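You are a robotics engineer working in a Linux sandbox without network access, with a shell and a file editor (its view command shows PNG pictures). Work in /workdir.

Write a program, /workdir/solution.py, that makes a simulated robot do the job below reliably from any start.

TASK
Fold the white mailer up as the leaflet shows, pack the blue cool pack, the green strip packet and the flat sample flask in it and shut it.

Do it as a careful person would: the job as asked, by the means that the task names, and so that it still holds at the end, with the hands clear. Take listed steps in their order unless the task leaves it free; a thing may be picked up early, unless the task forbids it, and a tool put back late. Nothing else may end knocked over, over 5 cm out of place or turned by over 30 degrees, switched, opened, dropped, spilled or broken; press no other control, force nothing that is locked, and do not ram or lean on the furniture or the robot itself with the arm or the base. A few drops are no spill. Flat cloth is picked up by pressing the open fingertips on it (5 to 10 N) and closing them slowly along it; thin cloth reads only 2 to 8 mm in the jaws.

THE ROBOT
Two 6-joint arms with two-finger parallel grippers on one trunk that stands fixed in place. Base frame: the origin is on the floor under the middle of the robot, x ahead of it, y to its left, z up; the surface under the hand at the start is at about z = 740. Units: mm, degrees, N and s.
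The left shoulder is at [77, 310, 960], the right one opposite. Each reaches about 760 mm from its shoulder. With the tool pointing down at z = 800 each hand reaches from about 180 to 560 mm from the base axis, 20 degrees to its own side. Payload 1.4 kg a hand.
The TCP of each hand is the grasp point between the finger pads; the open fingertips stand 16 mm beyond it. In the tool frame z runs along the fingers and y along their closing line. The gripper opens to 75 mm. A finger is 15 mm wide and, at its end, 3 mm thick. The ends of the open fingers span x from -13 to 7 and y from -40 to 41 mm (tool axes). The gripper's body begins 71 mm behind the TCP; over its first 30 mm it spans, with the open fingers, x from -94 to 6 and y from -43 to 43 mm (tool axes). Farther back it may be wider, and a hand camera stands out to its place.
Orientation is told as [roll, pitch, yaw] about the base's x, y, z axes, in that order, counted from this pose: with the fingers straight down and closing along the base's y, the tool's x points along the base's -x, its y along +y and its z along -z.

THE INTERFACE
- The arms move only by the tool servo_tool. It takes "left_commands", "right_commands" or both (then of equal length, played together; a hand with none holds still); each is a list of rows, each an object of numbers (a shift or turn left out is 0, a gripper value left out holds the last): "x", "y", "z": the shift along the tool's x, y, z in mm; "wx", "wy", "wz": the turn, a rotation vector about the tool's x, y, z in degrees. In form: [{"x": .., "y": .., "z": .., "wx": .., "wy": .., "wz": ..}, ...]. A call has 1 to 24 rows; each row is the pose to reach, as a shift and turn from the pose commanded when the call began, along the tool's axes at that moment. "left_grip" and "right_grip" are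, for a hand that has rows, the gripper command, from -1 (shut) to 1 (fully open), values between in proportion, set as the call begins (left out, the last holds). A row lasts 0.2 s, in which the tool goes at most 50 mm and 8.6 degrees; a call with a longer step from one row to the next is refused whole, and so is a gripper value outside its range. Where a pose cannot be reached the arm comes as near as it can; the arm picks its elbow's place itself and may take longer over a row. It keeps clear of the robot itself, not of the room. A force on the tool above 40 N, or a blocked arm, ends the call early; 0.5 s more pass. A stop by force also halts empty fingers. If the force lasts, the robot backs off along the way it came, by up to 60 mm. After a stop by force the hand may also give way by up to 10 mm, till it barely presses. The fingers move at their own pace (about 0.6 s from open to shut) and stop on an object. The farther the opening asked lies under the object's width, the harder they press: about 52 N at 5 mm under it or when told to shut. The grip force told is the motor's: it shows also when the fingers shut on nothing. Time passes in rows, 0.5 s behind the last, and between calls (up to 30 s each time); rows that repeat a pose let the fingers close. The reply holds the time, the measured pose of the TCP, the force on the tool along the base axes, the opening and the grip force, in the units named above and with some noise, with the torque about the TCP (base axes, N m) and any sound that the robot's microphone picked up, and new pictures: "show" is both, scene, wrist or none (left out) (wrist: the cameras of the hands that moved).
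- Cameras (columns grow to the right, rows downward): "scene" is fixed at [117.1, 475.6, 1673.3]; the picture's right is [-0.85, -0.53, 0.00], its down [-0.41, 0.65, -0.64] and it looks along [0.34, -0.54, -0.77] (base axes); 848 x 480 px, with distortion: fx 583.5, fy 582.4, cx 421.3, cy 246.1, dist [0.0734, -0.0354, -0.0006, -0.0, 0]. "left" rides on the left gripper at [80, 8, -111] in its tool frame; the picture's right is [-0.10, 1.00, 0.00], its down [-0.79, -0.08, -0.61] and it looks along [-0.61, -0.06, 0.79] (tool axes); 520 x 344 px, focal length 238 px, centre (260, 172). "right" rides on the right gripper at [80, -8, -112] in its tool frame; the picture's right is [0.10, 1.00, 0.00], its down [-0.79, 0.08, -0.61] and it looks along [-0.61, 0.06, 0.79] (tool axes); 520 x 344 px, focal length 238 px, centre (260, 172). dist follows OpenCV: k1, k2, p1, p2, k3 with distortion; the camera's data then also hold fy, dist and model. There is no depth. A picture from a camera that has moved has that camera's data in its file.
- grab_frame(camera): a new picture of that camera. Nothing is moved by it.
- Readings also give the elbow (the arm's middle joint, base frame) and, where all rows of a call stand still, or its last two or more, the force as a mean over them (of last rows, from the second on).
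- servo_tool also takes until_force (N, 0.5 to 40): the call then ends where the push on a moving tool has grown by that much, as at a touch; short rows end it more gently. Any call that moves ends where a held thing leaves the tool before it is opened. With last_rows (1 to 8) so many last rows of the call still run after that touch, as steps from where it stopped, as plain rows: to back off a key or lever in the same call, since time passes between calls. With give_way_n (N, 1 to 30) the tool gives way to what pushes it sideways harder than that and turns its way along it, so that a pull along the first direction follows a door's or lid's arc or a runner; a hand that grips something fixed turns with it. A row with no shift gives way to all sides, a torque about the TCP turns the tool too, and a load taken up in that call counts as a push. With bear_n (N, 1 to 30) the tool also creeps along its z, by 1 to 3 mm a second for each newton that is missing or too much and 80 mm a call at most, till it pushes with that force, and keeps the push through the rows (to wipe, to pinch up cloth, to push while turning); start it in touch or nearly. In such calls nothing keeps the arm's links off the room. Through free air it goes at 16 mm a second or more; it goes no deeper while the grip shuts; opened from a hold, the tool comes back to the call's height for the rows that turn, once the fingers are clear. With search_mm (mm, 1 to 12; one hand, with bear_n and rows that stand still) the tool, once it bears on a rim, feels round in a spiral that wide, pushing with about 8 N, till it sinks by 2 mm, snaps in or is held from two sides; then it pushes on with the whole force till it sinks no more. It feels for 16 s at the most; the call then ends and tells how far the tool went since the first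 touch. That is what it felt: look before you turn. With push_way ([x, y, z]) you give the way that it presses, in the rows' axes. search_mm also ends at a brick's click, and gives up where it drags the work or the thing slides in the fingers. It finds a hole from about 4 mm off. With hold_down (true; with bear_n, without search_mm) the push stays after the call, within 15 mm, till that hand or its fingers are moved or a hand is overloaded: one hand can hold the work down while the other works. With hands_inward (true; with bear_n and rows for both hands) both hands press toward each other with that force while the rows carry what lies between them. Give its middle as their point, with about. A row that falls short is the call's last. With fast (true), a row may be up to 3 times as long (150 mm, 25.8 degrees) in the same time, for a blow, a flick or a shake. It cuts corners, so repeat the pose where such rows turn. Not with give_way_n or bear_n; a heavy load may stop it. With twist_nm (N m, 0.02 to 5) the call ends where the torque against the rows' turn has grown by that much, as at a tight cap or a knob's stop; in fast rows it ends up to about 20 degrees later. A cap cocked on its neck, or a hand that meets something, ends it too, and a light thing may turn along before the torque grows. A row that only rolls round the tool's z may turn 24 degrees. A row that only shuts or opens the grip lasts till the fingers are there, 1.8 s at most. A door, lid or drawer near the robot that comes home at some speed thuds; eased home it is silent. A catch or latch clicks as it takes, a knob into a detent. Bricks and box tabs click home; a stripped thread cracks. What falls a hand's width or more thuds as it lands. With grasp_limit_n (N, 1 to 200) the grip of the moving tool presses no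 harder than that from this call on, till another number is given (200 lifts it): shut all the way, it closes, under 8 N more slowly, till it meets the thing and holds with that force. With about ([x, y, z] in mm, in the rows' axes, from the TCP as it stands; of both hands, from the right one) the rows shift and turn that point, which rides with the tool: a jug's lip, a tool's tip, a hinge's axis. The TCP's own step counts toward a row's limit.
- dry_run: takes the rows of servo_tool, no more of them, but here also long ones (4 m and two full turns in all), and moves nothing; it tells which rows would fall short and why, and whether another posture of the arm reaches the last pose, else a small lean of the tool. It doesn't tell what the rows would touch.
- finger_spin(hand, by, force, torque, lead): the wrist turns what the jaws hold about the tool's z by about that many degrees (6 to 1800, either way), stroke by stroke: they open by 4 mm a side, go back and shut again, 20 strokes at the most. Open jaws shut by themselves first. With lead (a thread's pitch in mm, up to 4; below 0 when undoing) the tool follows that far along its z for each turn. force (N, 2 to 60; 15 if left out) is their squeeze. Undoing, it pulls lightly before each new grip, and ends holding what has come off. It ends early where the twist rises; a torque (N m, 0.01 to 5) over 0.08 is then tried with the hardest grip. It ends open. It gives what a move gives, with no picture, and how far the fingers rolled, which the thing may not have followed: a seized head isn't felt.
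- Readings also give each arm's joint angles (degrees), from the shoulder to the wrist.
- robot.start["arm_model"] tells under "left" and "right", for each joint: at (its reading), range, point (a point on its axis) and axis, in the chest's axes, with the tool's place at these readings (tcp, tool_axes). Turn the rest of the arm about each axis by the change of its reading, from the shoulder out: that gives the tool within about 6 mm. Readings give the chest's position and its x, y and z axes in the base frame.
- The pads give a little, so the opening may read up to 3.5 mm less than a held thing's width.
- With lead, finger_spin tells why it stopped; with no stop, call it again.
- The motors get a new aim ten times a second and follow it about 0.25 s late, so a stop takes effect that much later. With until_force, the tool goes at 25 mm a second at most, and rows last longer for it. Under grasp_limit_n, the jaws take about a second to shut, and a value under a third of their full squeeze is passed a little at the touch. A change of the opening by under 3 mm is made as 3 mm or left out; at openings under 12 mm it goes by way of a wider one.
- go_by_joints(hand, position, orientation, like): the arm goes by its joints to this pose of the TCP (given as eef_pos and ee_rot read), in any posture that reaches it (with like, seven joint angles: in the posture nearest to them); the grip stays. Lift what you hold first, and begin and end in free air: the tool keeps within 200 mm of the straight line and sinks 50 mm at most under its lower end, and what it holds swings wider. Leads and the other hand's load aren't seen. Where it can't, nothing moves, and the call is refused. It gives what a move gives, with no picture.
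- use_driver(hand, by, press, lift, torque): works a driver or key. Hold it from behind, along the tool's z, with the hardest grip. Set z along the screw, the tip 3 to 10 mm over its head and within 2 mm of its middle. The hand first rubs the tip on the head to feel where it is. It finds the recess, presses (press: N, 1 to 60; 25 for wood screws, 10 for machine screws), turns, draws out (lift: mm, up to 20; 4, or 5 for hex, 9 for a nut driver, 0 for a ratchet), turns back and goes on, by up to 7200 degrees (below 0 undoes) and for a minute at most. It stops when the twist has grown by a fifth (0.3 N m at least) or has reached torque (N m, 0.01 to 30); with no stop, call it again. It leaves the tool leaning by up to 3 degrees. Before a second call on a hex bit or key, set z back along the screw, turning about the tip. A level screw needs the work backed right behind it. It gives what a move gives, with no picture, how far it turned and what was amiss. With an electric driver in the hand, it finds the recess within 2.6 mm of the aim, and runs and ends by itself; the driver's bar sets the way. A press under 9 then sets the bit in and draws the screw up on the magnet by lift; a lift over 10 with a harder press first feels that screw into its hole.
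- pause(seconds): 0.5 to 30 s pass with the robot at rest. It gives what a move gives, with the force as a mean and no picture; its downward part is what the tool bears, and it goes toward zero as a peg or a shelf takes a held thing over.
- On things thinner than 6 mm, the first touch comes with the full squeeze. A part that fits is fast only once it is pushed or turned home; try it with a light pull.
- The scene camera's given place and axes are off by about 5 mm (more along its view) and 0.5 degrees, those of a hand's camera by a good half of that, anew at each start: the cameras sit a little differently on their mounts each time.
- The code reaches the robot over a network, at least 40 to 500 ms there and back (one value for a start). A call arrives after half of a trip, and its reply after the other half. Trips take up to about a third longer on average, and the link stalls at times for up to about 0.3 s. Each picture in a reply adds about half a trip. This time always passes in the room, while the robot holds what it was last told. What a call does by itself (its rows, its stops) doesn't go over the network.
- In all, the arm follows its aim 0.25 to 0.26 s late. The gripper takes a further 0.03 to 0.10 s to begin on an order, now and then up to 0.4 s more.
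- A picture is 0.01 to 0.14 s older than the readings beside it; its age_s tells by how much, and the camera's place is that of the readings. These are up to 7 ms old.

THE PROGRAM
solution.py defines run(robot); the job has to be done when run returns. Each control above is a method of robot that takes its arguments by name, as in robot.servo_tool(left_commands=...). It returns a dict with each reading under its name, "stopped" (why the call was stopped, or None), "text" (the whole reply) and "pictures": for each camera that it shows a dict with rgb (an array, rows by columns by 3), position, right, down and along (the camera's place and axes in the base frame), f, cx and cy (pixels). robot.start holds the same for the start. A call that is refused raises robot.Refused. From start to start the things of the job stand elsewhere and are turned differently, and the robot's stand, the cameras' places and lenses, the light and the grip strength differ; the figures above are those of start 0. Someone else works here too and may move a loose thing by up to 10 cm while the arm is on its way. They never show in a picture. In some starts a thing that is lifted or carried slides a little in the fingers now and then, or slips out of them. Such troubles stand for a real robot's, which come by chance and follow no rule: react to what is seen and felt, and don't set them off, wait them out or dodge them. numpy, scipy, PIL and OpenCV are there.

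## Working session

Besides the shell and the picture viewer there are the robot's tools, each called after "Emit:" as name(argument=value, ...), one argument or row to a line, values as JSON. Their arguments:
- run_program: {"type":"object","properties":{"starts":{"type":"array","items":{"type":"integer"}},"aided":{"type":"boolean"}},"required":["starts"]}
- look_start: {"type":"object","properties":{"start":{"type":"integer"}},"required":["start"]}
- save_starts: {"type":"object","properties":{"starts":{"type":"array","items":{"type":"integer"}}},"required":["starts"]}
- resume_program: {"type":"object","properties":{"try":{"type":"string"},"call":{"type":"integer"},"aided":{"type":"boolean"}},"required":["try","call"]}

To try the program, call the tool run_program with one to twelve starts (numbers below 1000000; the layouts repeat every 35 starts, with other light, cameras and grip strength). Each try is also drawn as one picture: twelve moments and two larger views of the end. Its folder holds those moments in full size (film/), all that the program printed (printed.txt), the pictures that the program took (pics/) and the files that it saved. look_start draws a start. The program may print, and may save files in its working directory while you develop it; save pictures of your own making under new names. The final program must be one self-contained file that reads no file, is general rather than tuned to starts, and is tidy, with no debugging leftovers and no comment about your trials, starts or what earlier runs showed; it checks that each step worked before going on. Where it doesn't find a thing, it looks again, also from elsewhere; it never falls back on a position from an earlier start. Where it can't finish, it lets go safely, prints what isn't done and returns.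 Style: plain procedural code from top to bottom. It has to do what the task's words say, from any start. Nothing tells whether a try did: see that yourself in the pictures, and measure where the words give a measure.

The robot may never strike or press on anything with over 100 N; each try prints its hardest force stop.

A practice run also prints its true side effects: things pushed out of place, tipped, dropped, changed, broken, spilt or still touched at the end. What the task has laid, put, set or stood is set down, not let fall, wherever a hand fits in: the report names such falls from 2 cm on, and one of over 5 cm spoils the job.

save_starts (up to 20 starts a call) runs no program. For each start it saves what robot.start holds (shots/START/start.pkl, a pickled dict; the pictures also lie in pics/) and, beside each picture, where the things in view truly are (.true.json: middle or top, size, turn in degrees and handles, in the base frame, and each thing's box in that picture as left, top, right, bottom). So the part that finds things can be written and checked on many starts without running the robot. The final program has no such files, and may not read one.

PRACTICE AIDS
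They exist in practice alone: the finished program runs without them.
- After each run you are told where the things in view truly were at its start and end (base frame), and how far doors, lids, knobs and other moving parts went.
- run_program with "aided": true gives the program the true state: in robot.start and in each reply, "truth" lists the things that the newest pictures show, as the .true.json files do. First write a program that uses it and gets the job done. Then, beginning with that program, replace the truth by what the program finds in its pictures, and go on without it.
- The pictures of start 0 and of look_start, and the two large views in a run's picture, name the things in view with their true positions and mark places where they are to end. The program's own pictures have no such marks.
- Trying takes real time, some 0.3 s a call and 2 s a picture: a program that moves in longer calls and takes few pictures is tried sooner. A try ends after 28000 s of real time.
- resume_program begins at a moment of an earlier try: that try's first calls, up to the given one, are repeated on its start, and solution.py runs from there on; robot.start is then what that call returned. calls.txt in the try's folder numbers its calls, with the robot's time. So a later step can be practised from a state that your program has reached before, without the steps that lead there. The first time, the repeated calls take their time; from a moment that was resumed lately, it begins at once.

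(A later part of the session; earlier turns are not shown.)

```bash
cd /workdir/dev && cat common.py && cat harness.py && cat build.py
```

```text
def tilted(toward_x, toward_y, camera):
    """Fingers that point down, their tips leading by these angles; the camera's side faces a heading."""
    return attitude((np.tan(np.radians(toward_x)), np.tan(np.radians(toward_y)), -1), (cos(camera), sin(camera), 0))


def raised(w, height, step=45):
    return w._replace(at=w.at + (0, 0, height), force=np.zeros(3), step=step)


def pushing(w, *force):
    return w._replace(force=rz(S.box[2]) @ vec(*force))


def easy(hand, at):
    """An attitude in which the hand reaches a place with its fingers as upright as may be."""
    far = np.linalg.norm((at - shoulder(hand))[:2])
    heading = heading_from_shoulder(hand, at)
    lean = np.interp(far, (400, 720), (0, 52))
    return leaning(heading, lean, np.interp(far, (330, 450), (50, 0)) * hand - heading * .5)


def poses_between(start, goal, n):
    return [start + t * vec(*(goal - start)[:2], wrap(goal[2] - start[2])) for t in np.linspace(0, 1, n + 1)]


def press_spots(names, poses):
    """For each hand the best place on the named flat panels to drag the mailer through these poses by."""
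    flat = silhouette([(PANELS[name].outline + 300) / 4 for name in names], (150, 150))
    spots = np.argwhere(cv2.erode(cv2.dilate(flat, np.ones((3, 3))), np.ones((9, 9))))[:, ::-1] * 4.0 - 300
    paths = np.array([spots @ rz(pose[2])[:2, :2].T + pose[:2] for pose in poses])
    chosen = {}
    for hand in NAME:
        far = np.linalg.norm(paths - shoulder(hand)[:2], axis=2).max(0)
        aside = (-hand * (paths[..., 1] - np.array(poses)[:, 1:2])).min(0)
        fit = (paths[..., 0].min(0) > max(S.edge + 20, 255)) & (far < 610)
        chosen[hand] = np.argmax(np.where(fit, np.minimum(aside, 130 + aside / 10) - np.maximum(far - 480, 0) / 4, -1e6))
        if not fit.any():
            return None
    apart = paths[:, chosen[LEFT], 1] - paths[:, chosen[RIGHT], 1]
    return {hand: paths[:, chosen[hand]] for hand in NAME} if apart.min() > 175 else None


def slide_to(goal, names, press=8):
    """Drags and turns the mailer to a pose, in strokes of two fingertips pressed on its flat panels."""
    for _ in range(8):
        spin = wrap(goal[2] - S.box[2])
        if abs(spin) < 5 and np.linalg.norm((goal - S.box)[:2]) < 15:
            return
        for most in (100, 80, 65, 50, 35, 20, 0):
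            end = vec(goal[0], goal[1], S.box[2] + np.clip(spin * 1.12, -most, most))
            poses = poses_between(S.box, end, int(max(abs(end[2] - S.box[2]) / 7, np.linalg.norm((end - S.box)[:2]) / 22)) + 2)
            paths = press_spots(names, poses)
            if paths:
                break
        else:
            raise Failed("the mailer lies out of reach")
        ways = {}
        for hand, path in paths.items():
            path = np.c_[path, np.full(len(path), TABLE + CARD)]
            down = way(path[0], easy(hand, path[0]), (0, 0, -press), step=20)
            ways[hand] = [raised(down, 60, 70), raised(down, 12), down] + [
                way(b, easy(hand, b), unit(b - a) * press * .75 + (0, 0, -press), step=60) for a, b in zip(path, path[1:])]
        move({hand: ways[hand][:2] for hand in NAME}, {hand: 0 for hand in NAME})
        move({hand: ways[hand][2:] for hand in NAME})
        move({hand: [raised(S.aim[hand], 0), raised(S.aim[hand], 70)] for hand in NAME})
        S.box = end
        doubt_mailer(20, 8)
        for hand in NAME:
            look(hand, search=50)


def pad_of(R, heading, opening):
    """The tip of the finger whose pad faces a heading."""
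    return vec(0, -opening / 2 * np.sign(R[:, 1] @ (cos(heading), sin(heading), 0)), 16)


def landing(w, height=60):
    """From above down to a waypoint, whose force comes only after the touch."""
    return [raised(w, height, 70), raised(w, 10, 30), raised(w, -1, 12), w._replace(step=20)]


def prise(hand, name, x, y, heading, roll, top, squeeze=9, press=17):
    """Lifts a flat panel: one fingertip stands behind its hinge, the other grips its edge, and the hand tips over."""
    axis, inward = vec(*PANELS[name].axis, 0), vec(cos(heading), sin(heading), 0)
    R = leaning(heading, 3, roll)
    foot = vec(x, y, CARD) + inward * 69
    move({hand: landing(box_way(foot, R, (0, 0, -press), pad_of(R, heading + 180, 75)))}, {hand: 75})
    move({}, {hand: 0}, grasp_limit_n=squeeze)
    heel = pad_of(R, heading + 180, width(hand))
    for ts in ((5, 10), (15,), (20,), (25,), (top,)):
        move({hand: [box_way(foot, turn(axis * t) @ R, (0, 0, -press), heel, step=12) for t in ts]})
    move({hand: [raised(S.aim[hand], 0), raised(S.aim[hand], 60)]}, {hand: 75}, grasp_limit_n=200)


def felt_force(hand):
    """The force that a hand exerts, judged by how far the soft arm stays behind its aim."""
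    w = S.aim[hand]
    points, axes = chain(hand, read_joints(hand) + joint_error(hand))[2:]
    levers = np.cross(axes, (w.at - points) / 1000)
    softness = 1000 * levers.T @ (levers / STIFFNESS[:, None])
    return w.force + np.linalg.solve(softness + np.eye(3) * .5, w.at - point_now(hand, w.point))


def hinge_of(name, folds):
    """A panel's hinge axis in the base frame."""
    return rz(S.box[2]) @ panel_frames(folds)[name][0] @ vec(*PANELS[name].axis, 0)


def sweep(hand, name, way_at, angles, most):
    """Pushes a panel round its hinge in steps, each with the force that the last one took."""
    for before, angle in zip(angles, angles[1:]):
        force = turn(hinge_of(name, S.folds) * (angle - before)) @ felt_force(hand)
        move({hand: [way_at(angle)._replace(force=force * min(1, most / np.linalg.norm(force)))]})


# ================================================================ dev harness
import os, pickle, glob, time, re, traceback
np.set_printoptions(precision=1, suppress=True, linewidth=200)
ORDER = ['front wall', 'back wall', 'lid', 'tuck flap'] + [s + ' ' + n for s in ('left', 'right') for n in ('front ear', 'back ear', 'outer wall', 'wall top', 'inner wall', 'lid wing')]
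SHORT = ['F', 'B', 'Lid', 'Tk'] + [s + n for s in 'lr' for n in ('fe', 'be', 'O', 'T', 'I', 'W')]
KEYS = ['front', 'back', 'lid', 'flap'] + [(n, s) for s in (-1, 1) for n in ('front ear', 'back ear', 'outer', 'top', 'inner', 'wing')]
D = SimpleNamespace(n=0, T={}, t=0, f=None, t0=time.time(), verbose=True, strict=True, fits=[])
START = int((re.findall(r'start(\d+)', os.getcwd()) or [0])[-1])


def log(*a):
    print(f'[{D.n} {D.t:.0f}s]', *a, file=D.f, flush=True)


def tbox():
    m = D.T['white mailer']
    return vec(*m['centre'][:2], m['yaw'])


def tfolds():
    return {k: D.T['white mailer ' + n]['now'] for k, n in zip(KEYS, ORDER) if 'white mailer ' + n in D.T}


def tline():
    if 'white mailer' not in D.T:
        return ''
    m = D.T['white mailer']
    return f"box {m['centre'][0]:.0f} {m['centre'][1]:.0f} {m['yaw']:.0f}" + (f" tilt{m['tilt']}" if m['tilt'] else '') + ' ' + ' '.join(
        f"{k}={D.T['white mailer ' + n]['now']:.0f}" for k, n in zip(SHORT, ORDER) if 'white mailer ' + n in D.T and abs(D.T['white mailer ' + n]['now']) > 1.5)


def tip_line(h):
    M = rz(-S.box[2])
    return f"{'LR'[h > 0]} aim{to_box(S.aim[h].at + S.aim[h].R @ (TIP - S.aim[h].point)).round().astype(int)} tip{to_box(point_now(h)).round().astype(int)} f{(M @ felt_force(h)).round().astype(int)} w{width(h):.0f}"


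class Proxy:
    def __init__(s, robot):
        s.robot, s.start, s.Refused = robot, robot.start, robot.Refused
        s.note(robot.start)

    def note(s, r):
        for t in r.get('truth') or []:
            D.T[t['name']] = t
        D.t = r.get('t', D.t)

    def __getattr__(s, name):
        def call(**kw):
            r = getattr(s.robot, name)(**kw)
            D.n += 1
            s.note(r)
            if name == 'servo_tool':
                S.reply = r
                snd = [l[:90] for l in r['text'].split('\n') if re.search('sound|heard|click|thud|short', l)]
                if D.verbose or r['stopped'] or snd:
                    log(*[tip_line(h) for h in NAME if NAME[h] + '_commands' in kw], '|', tline(), *snd, *(['STOP ' + r['stopped'][:80]] if r['stopped'] else []))
            return r
        return call


def keep():
    os.makedirs('st', exist_ok=True)
    d = {k: v for k, v in S.__dict__.items() if k != 'robot'}
    d['reply'] = {k: v for k, v in S.reply.items() if k != 'pictures'}
    d['aim'] = {h: tuple(w) for h, w in S.aim.items()}
    pickle.dump((d, D.T), open(f'st/{D.n}.pkl', 'wb'))


def save(tag=''):
    keep()
    log('SAVE', tag, f'real {time.time() - D.t0:.0f}s', tline())


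def setup(robot, res=None):
    D.f = open('log.txt', 'w')
    if res:
        d, D.T = pickle.load(open(glob.glob(f'/workdir/runs/{res[0]}')[0] + f'/st/{res[1]}.pkl', 'rb'))
        S.__dict__.update(d)
        S.aim = {h: Way(*w) for h, w in S.aim.items()}
        D.n = res[1]
        S.robot = Proxy(robot)
    else:
        begin(Proxy(robot))


def scene(tag=''):
    S.robot.grab_frame(camera='scene')
    keep()


_fit = fit_mailer


def fit_mailer(shot, loose=None, *a, **kw):
    before = S.box.copy()
    p0 = shot_chain(shot)[0]
    n = _fit(shot, loose, *a, **kw)
    if 'white mailer' in D.T:
        D.fits.append(dict(n=D.n, hand=shot.hand, q=shot.joints, slack=shot.slack, opening=shot.opening, box=tbox(), folds=tfolds(), mount=S.mount[shot.hand], est=S.box.copy(), rgb=shot.rgb.astype(np.uint8)))
        pickle.dump(D.fits[-1], open(f'fit{len(D.fits)}.pkl', 'wb'))
    e = S.box - tbox() if 'white mailer' in D.T else S.box
    log('FIT', 'LR'[shot.hand > 0], n, 'dbox', S.box - before, 'err', vec(e[0], e[1], wrap(e[2])), 'dtcp', shot_chain(shot)[0] - p0, 'wob', getattr(S, 'wobble', ''),
        *[f'{k}={S.folds[k]:.0f}/{tfolds().get(k)}' for k in loose or {}])
    return n
DRY = False


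_move = move


def move(*a, **k):
    r = _move(*a, **k)
    keep()
    if not r and D.strict:
        scene()
        raise Failed('stopped')
    return r
import sys
src=open('/workdir/dev/main.py').read()
if len(sys.argv)>1:
    src+=open('/workdir/dev/harness.py').read()+'\n\n'+open('/workdir/dev/common.py').read()+'\n\n'+open(sys.argv[1]).read()
compile(src,'s','exec'); open('/workdir/solution.py','w').write(src)
```

```bash
cd /workdir/dev && sed -n 295,362p main.py; echo -------; cat dry.py; echo ------; cat geo.py; echo -----; cat lg.py mo.py maps.py srch.py
```

```text
CARD = 2.6
Panel = namedtuple("Panel", "parent hinge axis outline")


def mirrored(half):
    return np.array(half + [(-x, y) for x, y in half[::-1] if x], float)


PANELS = {
    "base": Panel(None, (0, 0), (1, 0), mirrored([(98.2, 54), (98.2, -54)])),
    "front": Panel("base", (0, -54), (-1, 0), mirrored([(96, -54), (96, -117), (10, -117), (7, -110), (0, -107)])),
    "back": Panel("base", (0, 54), (1, 0), mirrored([(96, 117), (96, 54)])),
    "lid": Panel("back", (0, 117), (1, 0), mirrored([(88.4, 221.5), (88.4, 117)])),
    "flap": Panel("lid", (0, 221.5), (1, 0),
                  mirrored([(62, 277.5), (70, 276), (77, 271.5), (81.5, 265), (83, 257), (83, 221.5)])),
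}
for side in NAME:
    ear = np.array([(95, 114.5), (120, 113), (144, 99), (144, 60), (141, 57), (95, 57)])
    for name, parent, x, outline in (
            ("front ear", "front", 95, ear[::-1] * (1, -1)),
            ("back ear", "back", 95, ear),
            ("outer", "base", 98.2, [(98.2, 55.3), (162, 55.3), (162, -55.3), (98.2, -55.3)]),
            ("top", ("outer", side), 161.2, [(161.2, 52), (168.2, 52), (168.2, -52), (161.2, -52)]),
            ("inner", ("top", side), 168.2, [(168.2, 51.8), (227.5, 49), (227.5, -49), (168.2, -51.8)]),
            ("wing", "lid", 87, [(87, 215.8), (140.5, 196), (140.5, 164), (132, 151), (122, 139), (110, 128.5),
                                 (98, 121.5), (87, 119)])):
        PANELS[name, side] = Panel(parent, (side * x, 0), (0, -side), (np.array(outline) * (side, 1))[::side])


def panel_frames(folds):
    """For each panel, the turn and shift that take a point of the flat blank to its folded place."""
    frames = {"base": (np.eye(3), np.zeros(3))}
    for name, panel in PANELS.items():
        if panel.parent:
            R, p = frames[panel.parent]
            hinge, fold = vec(*panel.hinge, CARD / 2), turn(vec(*panel.axis, 0) * folds.get(name, 0))
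            frames[name] = R @ fold, p + R @ (hinge - fold @ hinge)
    return frames


def on_panel(name, x, y, folds, above=0):
    R, p = panel_frames(folds)[name]
    return R @ vec(x, y, CARD / 2 + above) + p


def lineage(name):
    return [name] + lineage(PANELS[name].parent) if name else []


def rim_samples(outline, step=6):
    """Points along an outline and its direction there."""
    samples = []
    for a, b in zip(outline, np.roll(outline, -1, 0)):
        n = int(np.linalg.norm(b - a) / step + .3)
        samples += [(*(a + (b - a) * (k + .5) / n), *unit(b - a)) for k in range(n)]
    return np.array(samples)


RIMS = {name: rim_samples(panel.outline) for name, panel in PANELS.items()}

# ---------------------------------------------------------------- pictures

# `contrast` is each pixel's distance from the table's colour, `table` marks the pixels that have that colour.
Shot = namedtuple("Shot", "hand joints slack opening f centre rgb contrast table")
FINGER_EDGE = np.array([(6, .1, 16), (6, 1.8, 16), (6.8, 5.6, -11.6), (6.8, 22.8, -51.5)])


-------
# runs solution.py against a fake robot that follows commands exactly (no pictures): catches slips in the code, limits and arm-arm meetings
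import sys,os,pickle,numpy as np
os.makedirs('/tmp/dry_start27',exist_ok=True); os.chdir('/tmp/dry_start27'); sys.path.insert(0,'/workdir'); sys.path.insert(0,'/workdir/dev')
import solution as M, geo
from scipy.spatial.transform import Rotation as Ro
from scipy.spatial import cKDTree
class Fake:
    Refused=RuntimeError
    def __init__(s):
        s.start=pickle.load(open('/workdir/shots/27/start.pkl','rb')); s.r=dict(s.start); s.r['text']=''; s.r['stopped']=None; s.t=0; s.cmd=None
    def servo_tool(s,**k):
        rows=len(k.get('left_commands') or k['right_commands']); worst={}; gap=(999,)
        for i in range(rows):
            now={}
            for h,n in M.NAME.items():
                p,R=s.cmd[h]
                if n+'_commands' in k:
                    r=k[n+'_commands'][i]; p,R=p+R@[r['x'],r['y'],r['z']],R@M.turn([r['wx'],r['wy'],r['wz']])
                    q,m=M.way_joints(h,M.way(p,R,point=(0,0,0)))
                    if m<worst.get(n,(6,))[0]: worst[n]=(round(m),i+1,q.round())
                now[h]=p,R
            C={h:geo.handpts(h,geo.way(*now[h],point=(0,0,0)),s.r[M.NAME[h]+'_width'])[0] for h in now}
            if np.linalg.norm(now[1][0]-now[-1][0])<420:
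                T=cKDTree(np.concatenate([v[::3] for v in C[1].values()]))
                gap=min([gap]+[(round(T.query(v[::3],distance_upper_bound=60)[0].min().clip(0,999)),i+1,kk) for kk,v in C[-1].items()])
        s.cmd=now; s.r=dict(s.r)
        if worst or gap[0]<25: print('call',M.D.n+1,worst,'gap',gap)
        for h,n in M.NAME.items():
            if n+'_commands' in k:
                w=M.S.aim[h]; p,R=M.chain(h,M.way_joints(h,w)[0]-M.joint_error(h))[:2]
                s.r[n+'_eef_pos']=p; s.r[n+'_ee_rot']=Ro.from_matrix(R@M.DOWN).as_euler('xyz',degrees=True)
                if n+'_grip' in k: s.r[n+'_width']=(k[n+'_grip']+1)*37.5
        s.t+=rows*.2+.7; s.r['t']=s.t; s.r['text']=''; s.r['stopped']=None; return s.r
    def grab_frame(s,camera): return {'pictures':s.start['pictures']}
    def pause(s,seconds): return s.r
M.look=lambda *a,**k: 200
M.fit_mailer=lambda *a,**k: 200
_setup=M.setup
def setup(robot,res=None):
    _setup(robot,res)
    if res: robot.r=dict(M.S.reply)
    robot.cmd=dict(M.S.command)
M.setup=setup; M.DRY=True
if __name__=='__main__':
    f=Fake(); M.run(f); print('sim time',f.t,'calls',M.D.n)
------
from main import *
from scipy.spatial import cKDTree
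np.set_printoptions(precision=1,suppress=True,linewidth=170)
def boxpts(lo,hi,d=7):
    g=[np.linspace(a,b,max(2,int((b-a)/d)+1)) for a,b in zip(lo,hi)]
    P=np.stack(np.meshgrid(*g,indexing='ij'),-1).reshape(-1,3)
    return P[(np.isclose(P,lo)|np.isclose(P,hi)).any(1)]
def cyl(a,b,r,d=9):
    a,b=vec(*a),vec(*b); z=unit(b-a); x=unit(np.cross(z,(.3,.5,.8))); y=np.cross(z,x)
    return np.array([a+(b-a)*t+r*(x*cos(k)+y*sin(k)) for t in np.linspace(0,1,int(np.linalg.norm(b-a)/d)+2) for k in np.arange(0,360,20)])
def finger(s,w):
    P=[]
    for z in np.r_[np.arange(16,-50,-3),-51,-56,-60]:
        xf=np.interp(-z,[-16,-8,28,42,50,60],[-8,-14,-45,-70,-94,-94]); t=np.interp(-z,[-16,12,52],[2,5.6,23])
        for x in np.linspace(7,xf,int((7-xf)/4)+2):
            for y in ((0,t) if xf<x<7 and z>-59 else np.linspace(0,t,int(t/4)+2)): P.append((x,s*(w/2+y),z))
    return np.array(P)
_H={}
def toolpts(w):
    w=round(w)
    if w not in _H: _H[w]={'f+':finger(1,w),'f-':finger(-1,w),'body':np.r_[boxpts((-88,-43,-101),(8,43,-68)),cyl((-44,0,-100),(-44,0,-195),31),boxpts((-95,-22,-125),(-75,22,-95))],
      'cam':np.r_[boxpts((-14,-6,-128),(78,6,-116)),boxpts((70,-22,-138),(104,22,-104))]}
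    return _H[w]
def handpts(hand,w,opening):
    p=w.at-w.R@w.point; q,m=joints(hand,p,w.R); _,_,pts,ax=chain(hand,q)
    D={k:v@w.R.T+p for k,v in toolpts(opening).items()}
    up=-hand*ax[4]
    D['wrist']=np.r_[cyl(pts[4]+up*30,pts[4]+up*85,32),cyl(pts[3]-ax[3]*35,pts[3]+ax[3]*35,35)]
    D['arm']=np.r_[cyl(pts[2],pts[3],36,15),cyl(pts[1],pts[2],36,20)]
    return D,q,m
def polydist(P,poly):
    a=poly; e=np.roll(poly,-1,0)-a; d=P[:,None,:2]-a
    t=np.clip((d*e).sum(-1)/(e*e).sum(-1),0,1); dd=np.linalg.norm(d-t[...,None]*e,axis=-1).min(1)
    c=((a[:,1]>P[:,None,1])!=(a[:,1]+e[:,1]>P[:,None,1]))&(d[...,0]<e[:,0]*d[...,1]/(e[:,1]+1e-12))
    return np.where(c.sum(1)%2==1,0,dd)
def nm(k): return k if isinstance(k,str) else 'LR'[k[1]>0]+k[0].replace(' ','')
def check(hands,folds,tag='',near=12,quiet=False):
    """hands: {hand:(way,opening)}"""
    F=panel_frames(folds); out=tag; clouds={}; worst=99
    for h,(w,o) in hands.items():
        D,q,m=handpts(h,w,o); clouds[h]=np.concatenate(list(D.values())); worst=min(worst,m)
        out+=f' | {"LR"[h>0]} m={m:.0f}'+(f' q={np.round(q).astype(int)}' if m<6 else '')
        for part,P in D.items():
            if P[:,2].min()-TABLE<near and part[0]!='f': out+=f' {part}/table={P[:,2].min()-TABLE:.0f}'
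            if part!='arm':
                d=np.linalg.norm(np.maximum(0,np.c_[P[:,0]-160,np.abs(P[:,2]-821)-41]),axis=1).min()
                if d<25: out+=f' {part}/plank={d:.0f}'
            B=(P-vec(S.box[0],S.box[1],TABLE))@rz(S.box[2])
            for k,(R,p) in F.items():
                L=(B-p)@R; L=L[np.abs(L[:,2]-1.3)<near+2]
                if not len(L) or (part[0]=='f' and abs(R[2,2]-1)<1e-3 and abs(p[2])<.1): continue
                d=np.hypot(polydist(L,PANELS[k].outline),np.maximum(0,np.abs(L[:,2]-1.3)-1.3)).min()
                if d<near: out+=f' {part}/{nm(k)}={d:.0f}'
    if len(clouds)==2:
        d=cKDTree(clouds[1]).query(clouds[-1])[0].min(); out+=f' | hands={d:.0f}'
    if not quiet: print(out)
    return worst
def draw(hands,folds,views=((0,90),(0,15)),size=330,scale=.62,centre=(0,20,60)):
    ims=[]; F=panel_frames(folds)
    for az,el in views:
        V=np.array([[cos(az),sin(az),0],[-sin(az)*sin(el),cos(az)*sin(el),cos(el)],[sin(az)*cos(el),-cos(az)*cos(el),sin(el)]])
        im=np.full((size,size,3),255,np.uint8); pr=lambda P:(((P-vec(*centre))@V.T)[:,:2]*(scale,-scale)+size/2).astype(np.int32)
        for h,(w,o) in hands.items():
            for part,P in handpts(h,w,o)[0].items():
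                col={'f':(0,0,200) if h<0 else (200,0,0),'c':(0,160,0)}.get(part[0],(170,170,170))
                for u,v in pr((P-vec(S.box[0],S.box[1],TABLE))@rz(S.box[2])):
                    if 0<=u<size and 0<=v<size: im[v,u]=col
        for k,(R,p) in F.items():
            o=PANELS[k].outline; cv2.polylines(im,[pr(np.c_[o,np.full(len(o),1.3)]@R.T+p)],True,(0,0,0),1)
        ims.append(im)
    return np.concatenate(ims,0)
def clear(h,w,o,foldlist,other=None):
    """(joint margin, clearance to folded panels/table/plank, distance to other cloud)"""
    D,q,m=handpts(h,w,o); c=99
    if m<-5: return m,0,0
    P=np.concatenate([v for k,v in D.items()]); B=(P-vec(S.box[0],S.box[1],TABLE))@rz(S.box[2])
    c=min(c,min(v[:,2].min() for k,v in D.items() if k[0]!='f')-TABLE)
    N=np.concatenate([v for k,v in D.items() if k!='arm']); c=min(c,np.linalg.norm(np.maximum(0,np.c_[N[:,0]-160,np.abs(N[:,2]-821)-41]),axis=1).min())
    for folds in foldlist:
        for k,(R,p) in panel_frames(folds).items():
            if k in folds.get('skip',()) or (abs(R[2,2]-1)<1e-3 and abs(p[2])<.1): continue
            L=(B-p)@R; o_=PANELS[k].outline; L=L[(np.abs(L[:,2]-1.3)<min(c,40)+2)&(L[:,:2]>o_.min(0)-c).all(1)&(L[:,:2]<o_.max(0)+c).all(1)]
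            if len(L): c=min(c,np.hypot(polydist(L,o_),np.maximum(0,np.abs(L[:,2]-1.3)-1.3)).min())
    return m,c,(cKDTree(other).query(P[::3])[0].min() if other is not None else 99)
def cloud(h,w,o): return np.concatenate(list(handpts(h,w,o)[0].values()))
def tilt(ax,ay,roll):
    """fingers down, tip leading by ax toward +X and ay toward +Y; camera toward the heading `roll`"""
    return attitude((np.tan(np.radians(ax)),np.tan(np.radians(ay)),-1),(cos(roll),sin(roll),0))
def commanded(h,w):
    q=way_joints(h,w)[0]; points,axes=chain(h,q)[2:]
    q=q+np.degrees(np.cross(axes,(w.at-points)/1000)@w.force/STIFFNESS)
    p,R=chain(h,q)[:2]
    return way(p,R,point=(0,0,0))
-----
# prints a run's log, showing only the folds that changed
import sys,re,glob
f=glob.glob(f'/workdir/runs/{sys.argv[1]}*/log.txt')[0]; lo=int(sys.argv[2]) if len(sys.argv)>2 else 0; hi=int(sys.argv[3]) if len(sys.argv)>3 else 1e9
last={}
for l in open(f):
    l=re.sub(r'\[ +','[',re.sub(r' +',' ',l.rstrip())); m=re.match(r'\[(\d+) ',l)
    if '| box' in l:
        a,b=l.split('| box'); now=dict(re.findall(r'(\w+)=(-?\d+)',b)); rest=re.sub(r' \w+=-?\d+','',b)
        ch=[f'{k}={now.get(k,0)}' for k in {**now,**last} if abs(int(now.get(k,0))-int(last.get(k,0)))>1]
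        for c in ch: last[c.split('=')[0]]=c.split('=')[1]
        l=a+'|'+rest+' '+' '.join(ch)
    if not m or lo<=int(m.group(1))<=hi: print(l[:260])
import sys,glob; sys.path.insert(0,'/workdir/dev')
from mont import mont
d=glob.glob(f'/workdir/runs/{sys.argv[1]}*')[0]; cam=sys.argv[2] if len(sys.argv)>2 else 'scene'
fs=sorted(glob.glob(d+f'/pics/*_{cam}.png'))
if len(sys.argv)>3: fs=eval('fs['+sys.argv[3]+']')
print(len(fs))
mont(fs,4 if cam=='scene' else 3,'/workdir/dev/z.png',1.1 if cam=='scene' else .9,[f.split('/')[-1][:3] for f in fs],crop=(300,130,620,420) if cam=='scene' else None)
import pickle,numpy as np,cv2,sys
from main import *
def scene_uv(pic,P):
    A=np.c_[pic['right'],pic['down'],pic['along']]; c=(P-np.array(pic['position']))@A
    xy=c[...,:2]/c[...,2:]; r2=np.minimum((xy**2).sum(-1,keepdims=True),1.2); d=pic.get('dist',[0]*5)
    return xy*(1+d[0]*r2+d[1]*r2**2)*(pic['f'],pic.get('fy',pic['f']))+(pic['cx'],pic['cy'])
if __name__=='__main__':
    ims=[]
    for s in range(35):
        st=pickle.load(open(f'/workdir/shots/{s}/start.pkl','rb')); pic=st['pictures']['scene']
        if s==0: print({k:v for k,v in pic.items() if k!='rgb'}, st.keys())
        X,Y=np.meshgrid(np.arange(1050,100,-5),np.arange(800,-800,-5),indexing='ij')
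        im=sample(pic['rgb'],scene_uv(pic,np.stack([X,Y,X*0+740.],-1))).copy()
        for x in range(200,1001,200): cv2.line(im,(0,(1050-x)//5),(8,(1050-x)//5),(255,0,0),1); cv2.line(im,(156,(1050-x)//5),(164,(1050-x)//5),(255,0,0),1)
        for y in range(-600,601,200): cv2.line(im,((800-y)//5,182),((800-y)//5,190),(255,0,0),1)
        cv2.putText(im,str(s),(5,18),0,.6,(255,0,0),2); ims.append(im)
    ims.append(ims[0]*0)
    o=np.concatenate([np.concatenate(ims[i:i+6],1) for i in range(0,36,6)],0); cv2.imwrite('z.png',o[...,::-1])
from geo import *
import itertools
S.box=vec(415,5,-42)
def scored(h,w,o,folds,other=None,skip=()):
    """margin, clearance (tip may touch), name of the nearest"""
    q,m=way_joints(h,w); m=min(m,84-q[3]+3)
    if m<0: return m,0,'reach'
    D=handpts(h,w,o)[0]; P=np.concatenate([v[::2] if k[0]=='f' else v[::3] for k,v in D.items()])
    bonus=np.maximum(0,15-.3*np.linalg.norm(P-w.at,axis=1))
    B=(P-vec(S.box[0],S.box[1],TABLE))@rz(S.box[2]); best=(min(40,(B[:,2]+bonus).min()),'table')
    for k,(R,p) in panel_frames(folds).items():
        if k in skip or (abs(R[2,2]-1)<1e-3 and abs(p[2])<.1): continue
        L=(B-p)@R; o_=PANELS[k].outline; c=best[0]; n=(np.abs(L[:,2]-1.3)<c+2)&(L[:,:2]>o_.min(0)-c).all(1)&(L[:,:2]<o_.max(0)+c).all(1)
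        if n.any(): best=min(best,((np.hypot(polydist(L[n],o_),np.maximum(0,np.abs(L[n,2]-1.3)-1.3))+bonus[n]).min(),nm(k)))
    if other is not None: best=min(best,(other.query(P,distance_upper_bound=60)[0].min()-15,'hand'))
    return m,best[0],best[1]
def search(h,steps,o=0,H=range(-90,91,15),Ln=(0,15,30,45,60),Ro=range(-180,180,30),top=6,other=None,point=TIP):
    """steps: (tip, folds); one attitude for all"""
    out=[]
    for hd,ln,ro in itertools.product(H,Ln,Ro):
        if ln==0 and hd!=H[0]: continue
        ws=[box_way(t,leaning(hd,ln,ro),point=point) for t,f in steps]
        if min(way_joints(h,w)[1] for w in ws)<3: continue
        r=[]
        for w,(t,f) in zip(ws,steps):
            r.append(scored(h,w,o,f,other))
            if len(out)>=top and min(r[-1][0]*2,r[-1][1])<out[top-1][0]: break
        else:
            out.append((min(min(m*2,c) for m,c,n in r),(hd,ln,ro),' '.join(f'{m:.0f}/{c:.0f}{n}' for m,c,n in r))); out.sort(reverse=True)
    for x in out[:top]: print(f'  {x[0]:.0f}',x[1],x[2])
def show(h,items,o=0,other=None):
    print(' '.join('%.0f/%.0f%s'%scored(h,w,o,f,other) for w,f in items))
def tree(h,w,o=0): return cKDTree(np.r_[cloud(h,w._replace(force=np.zeros(3)),o),cloud(h,commanded(h,w),o)])
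```

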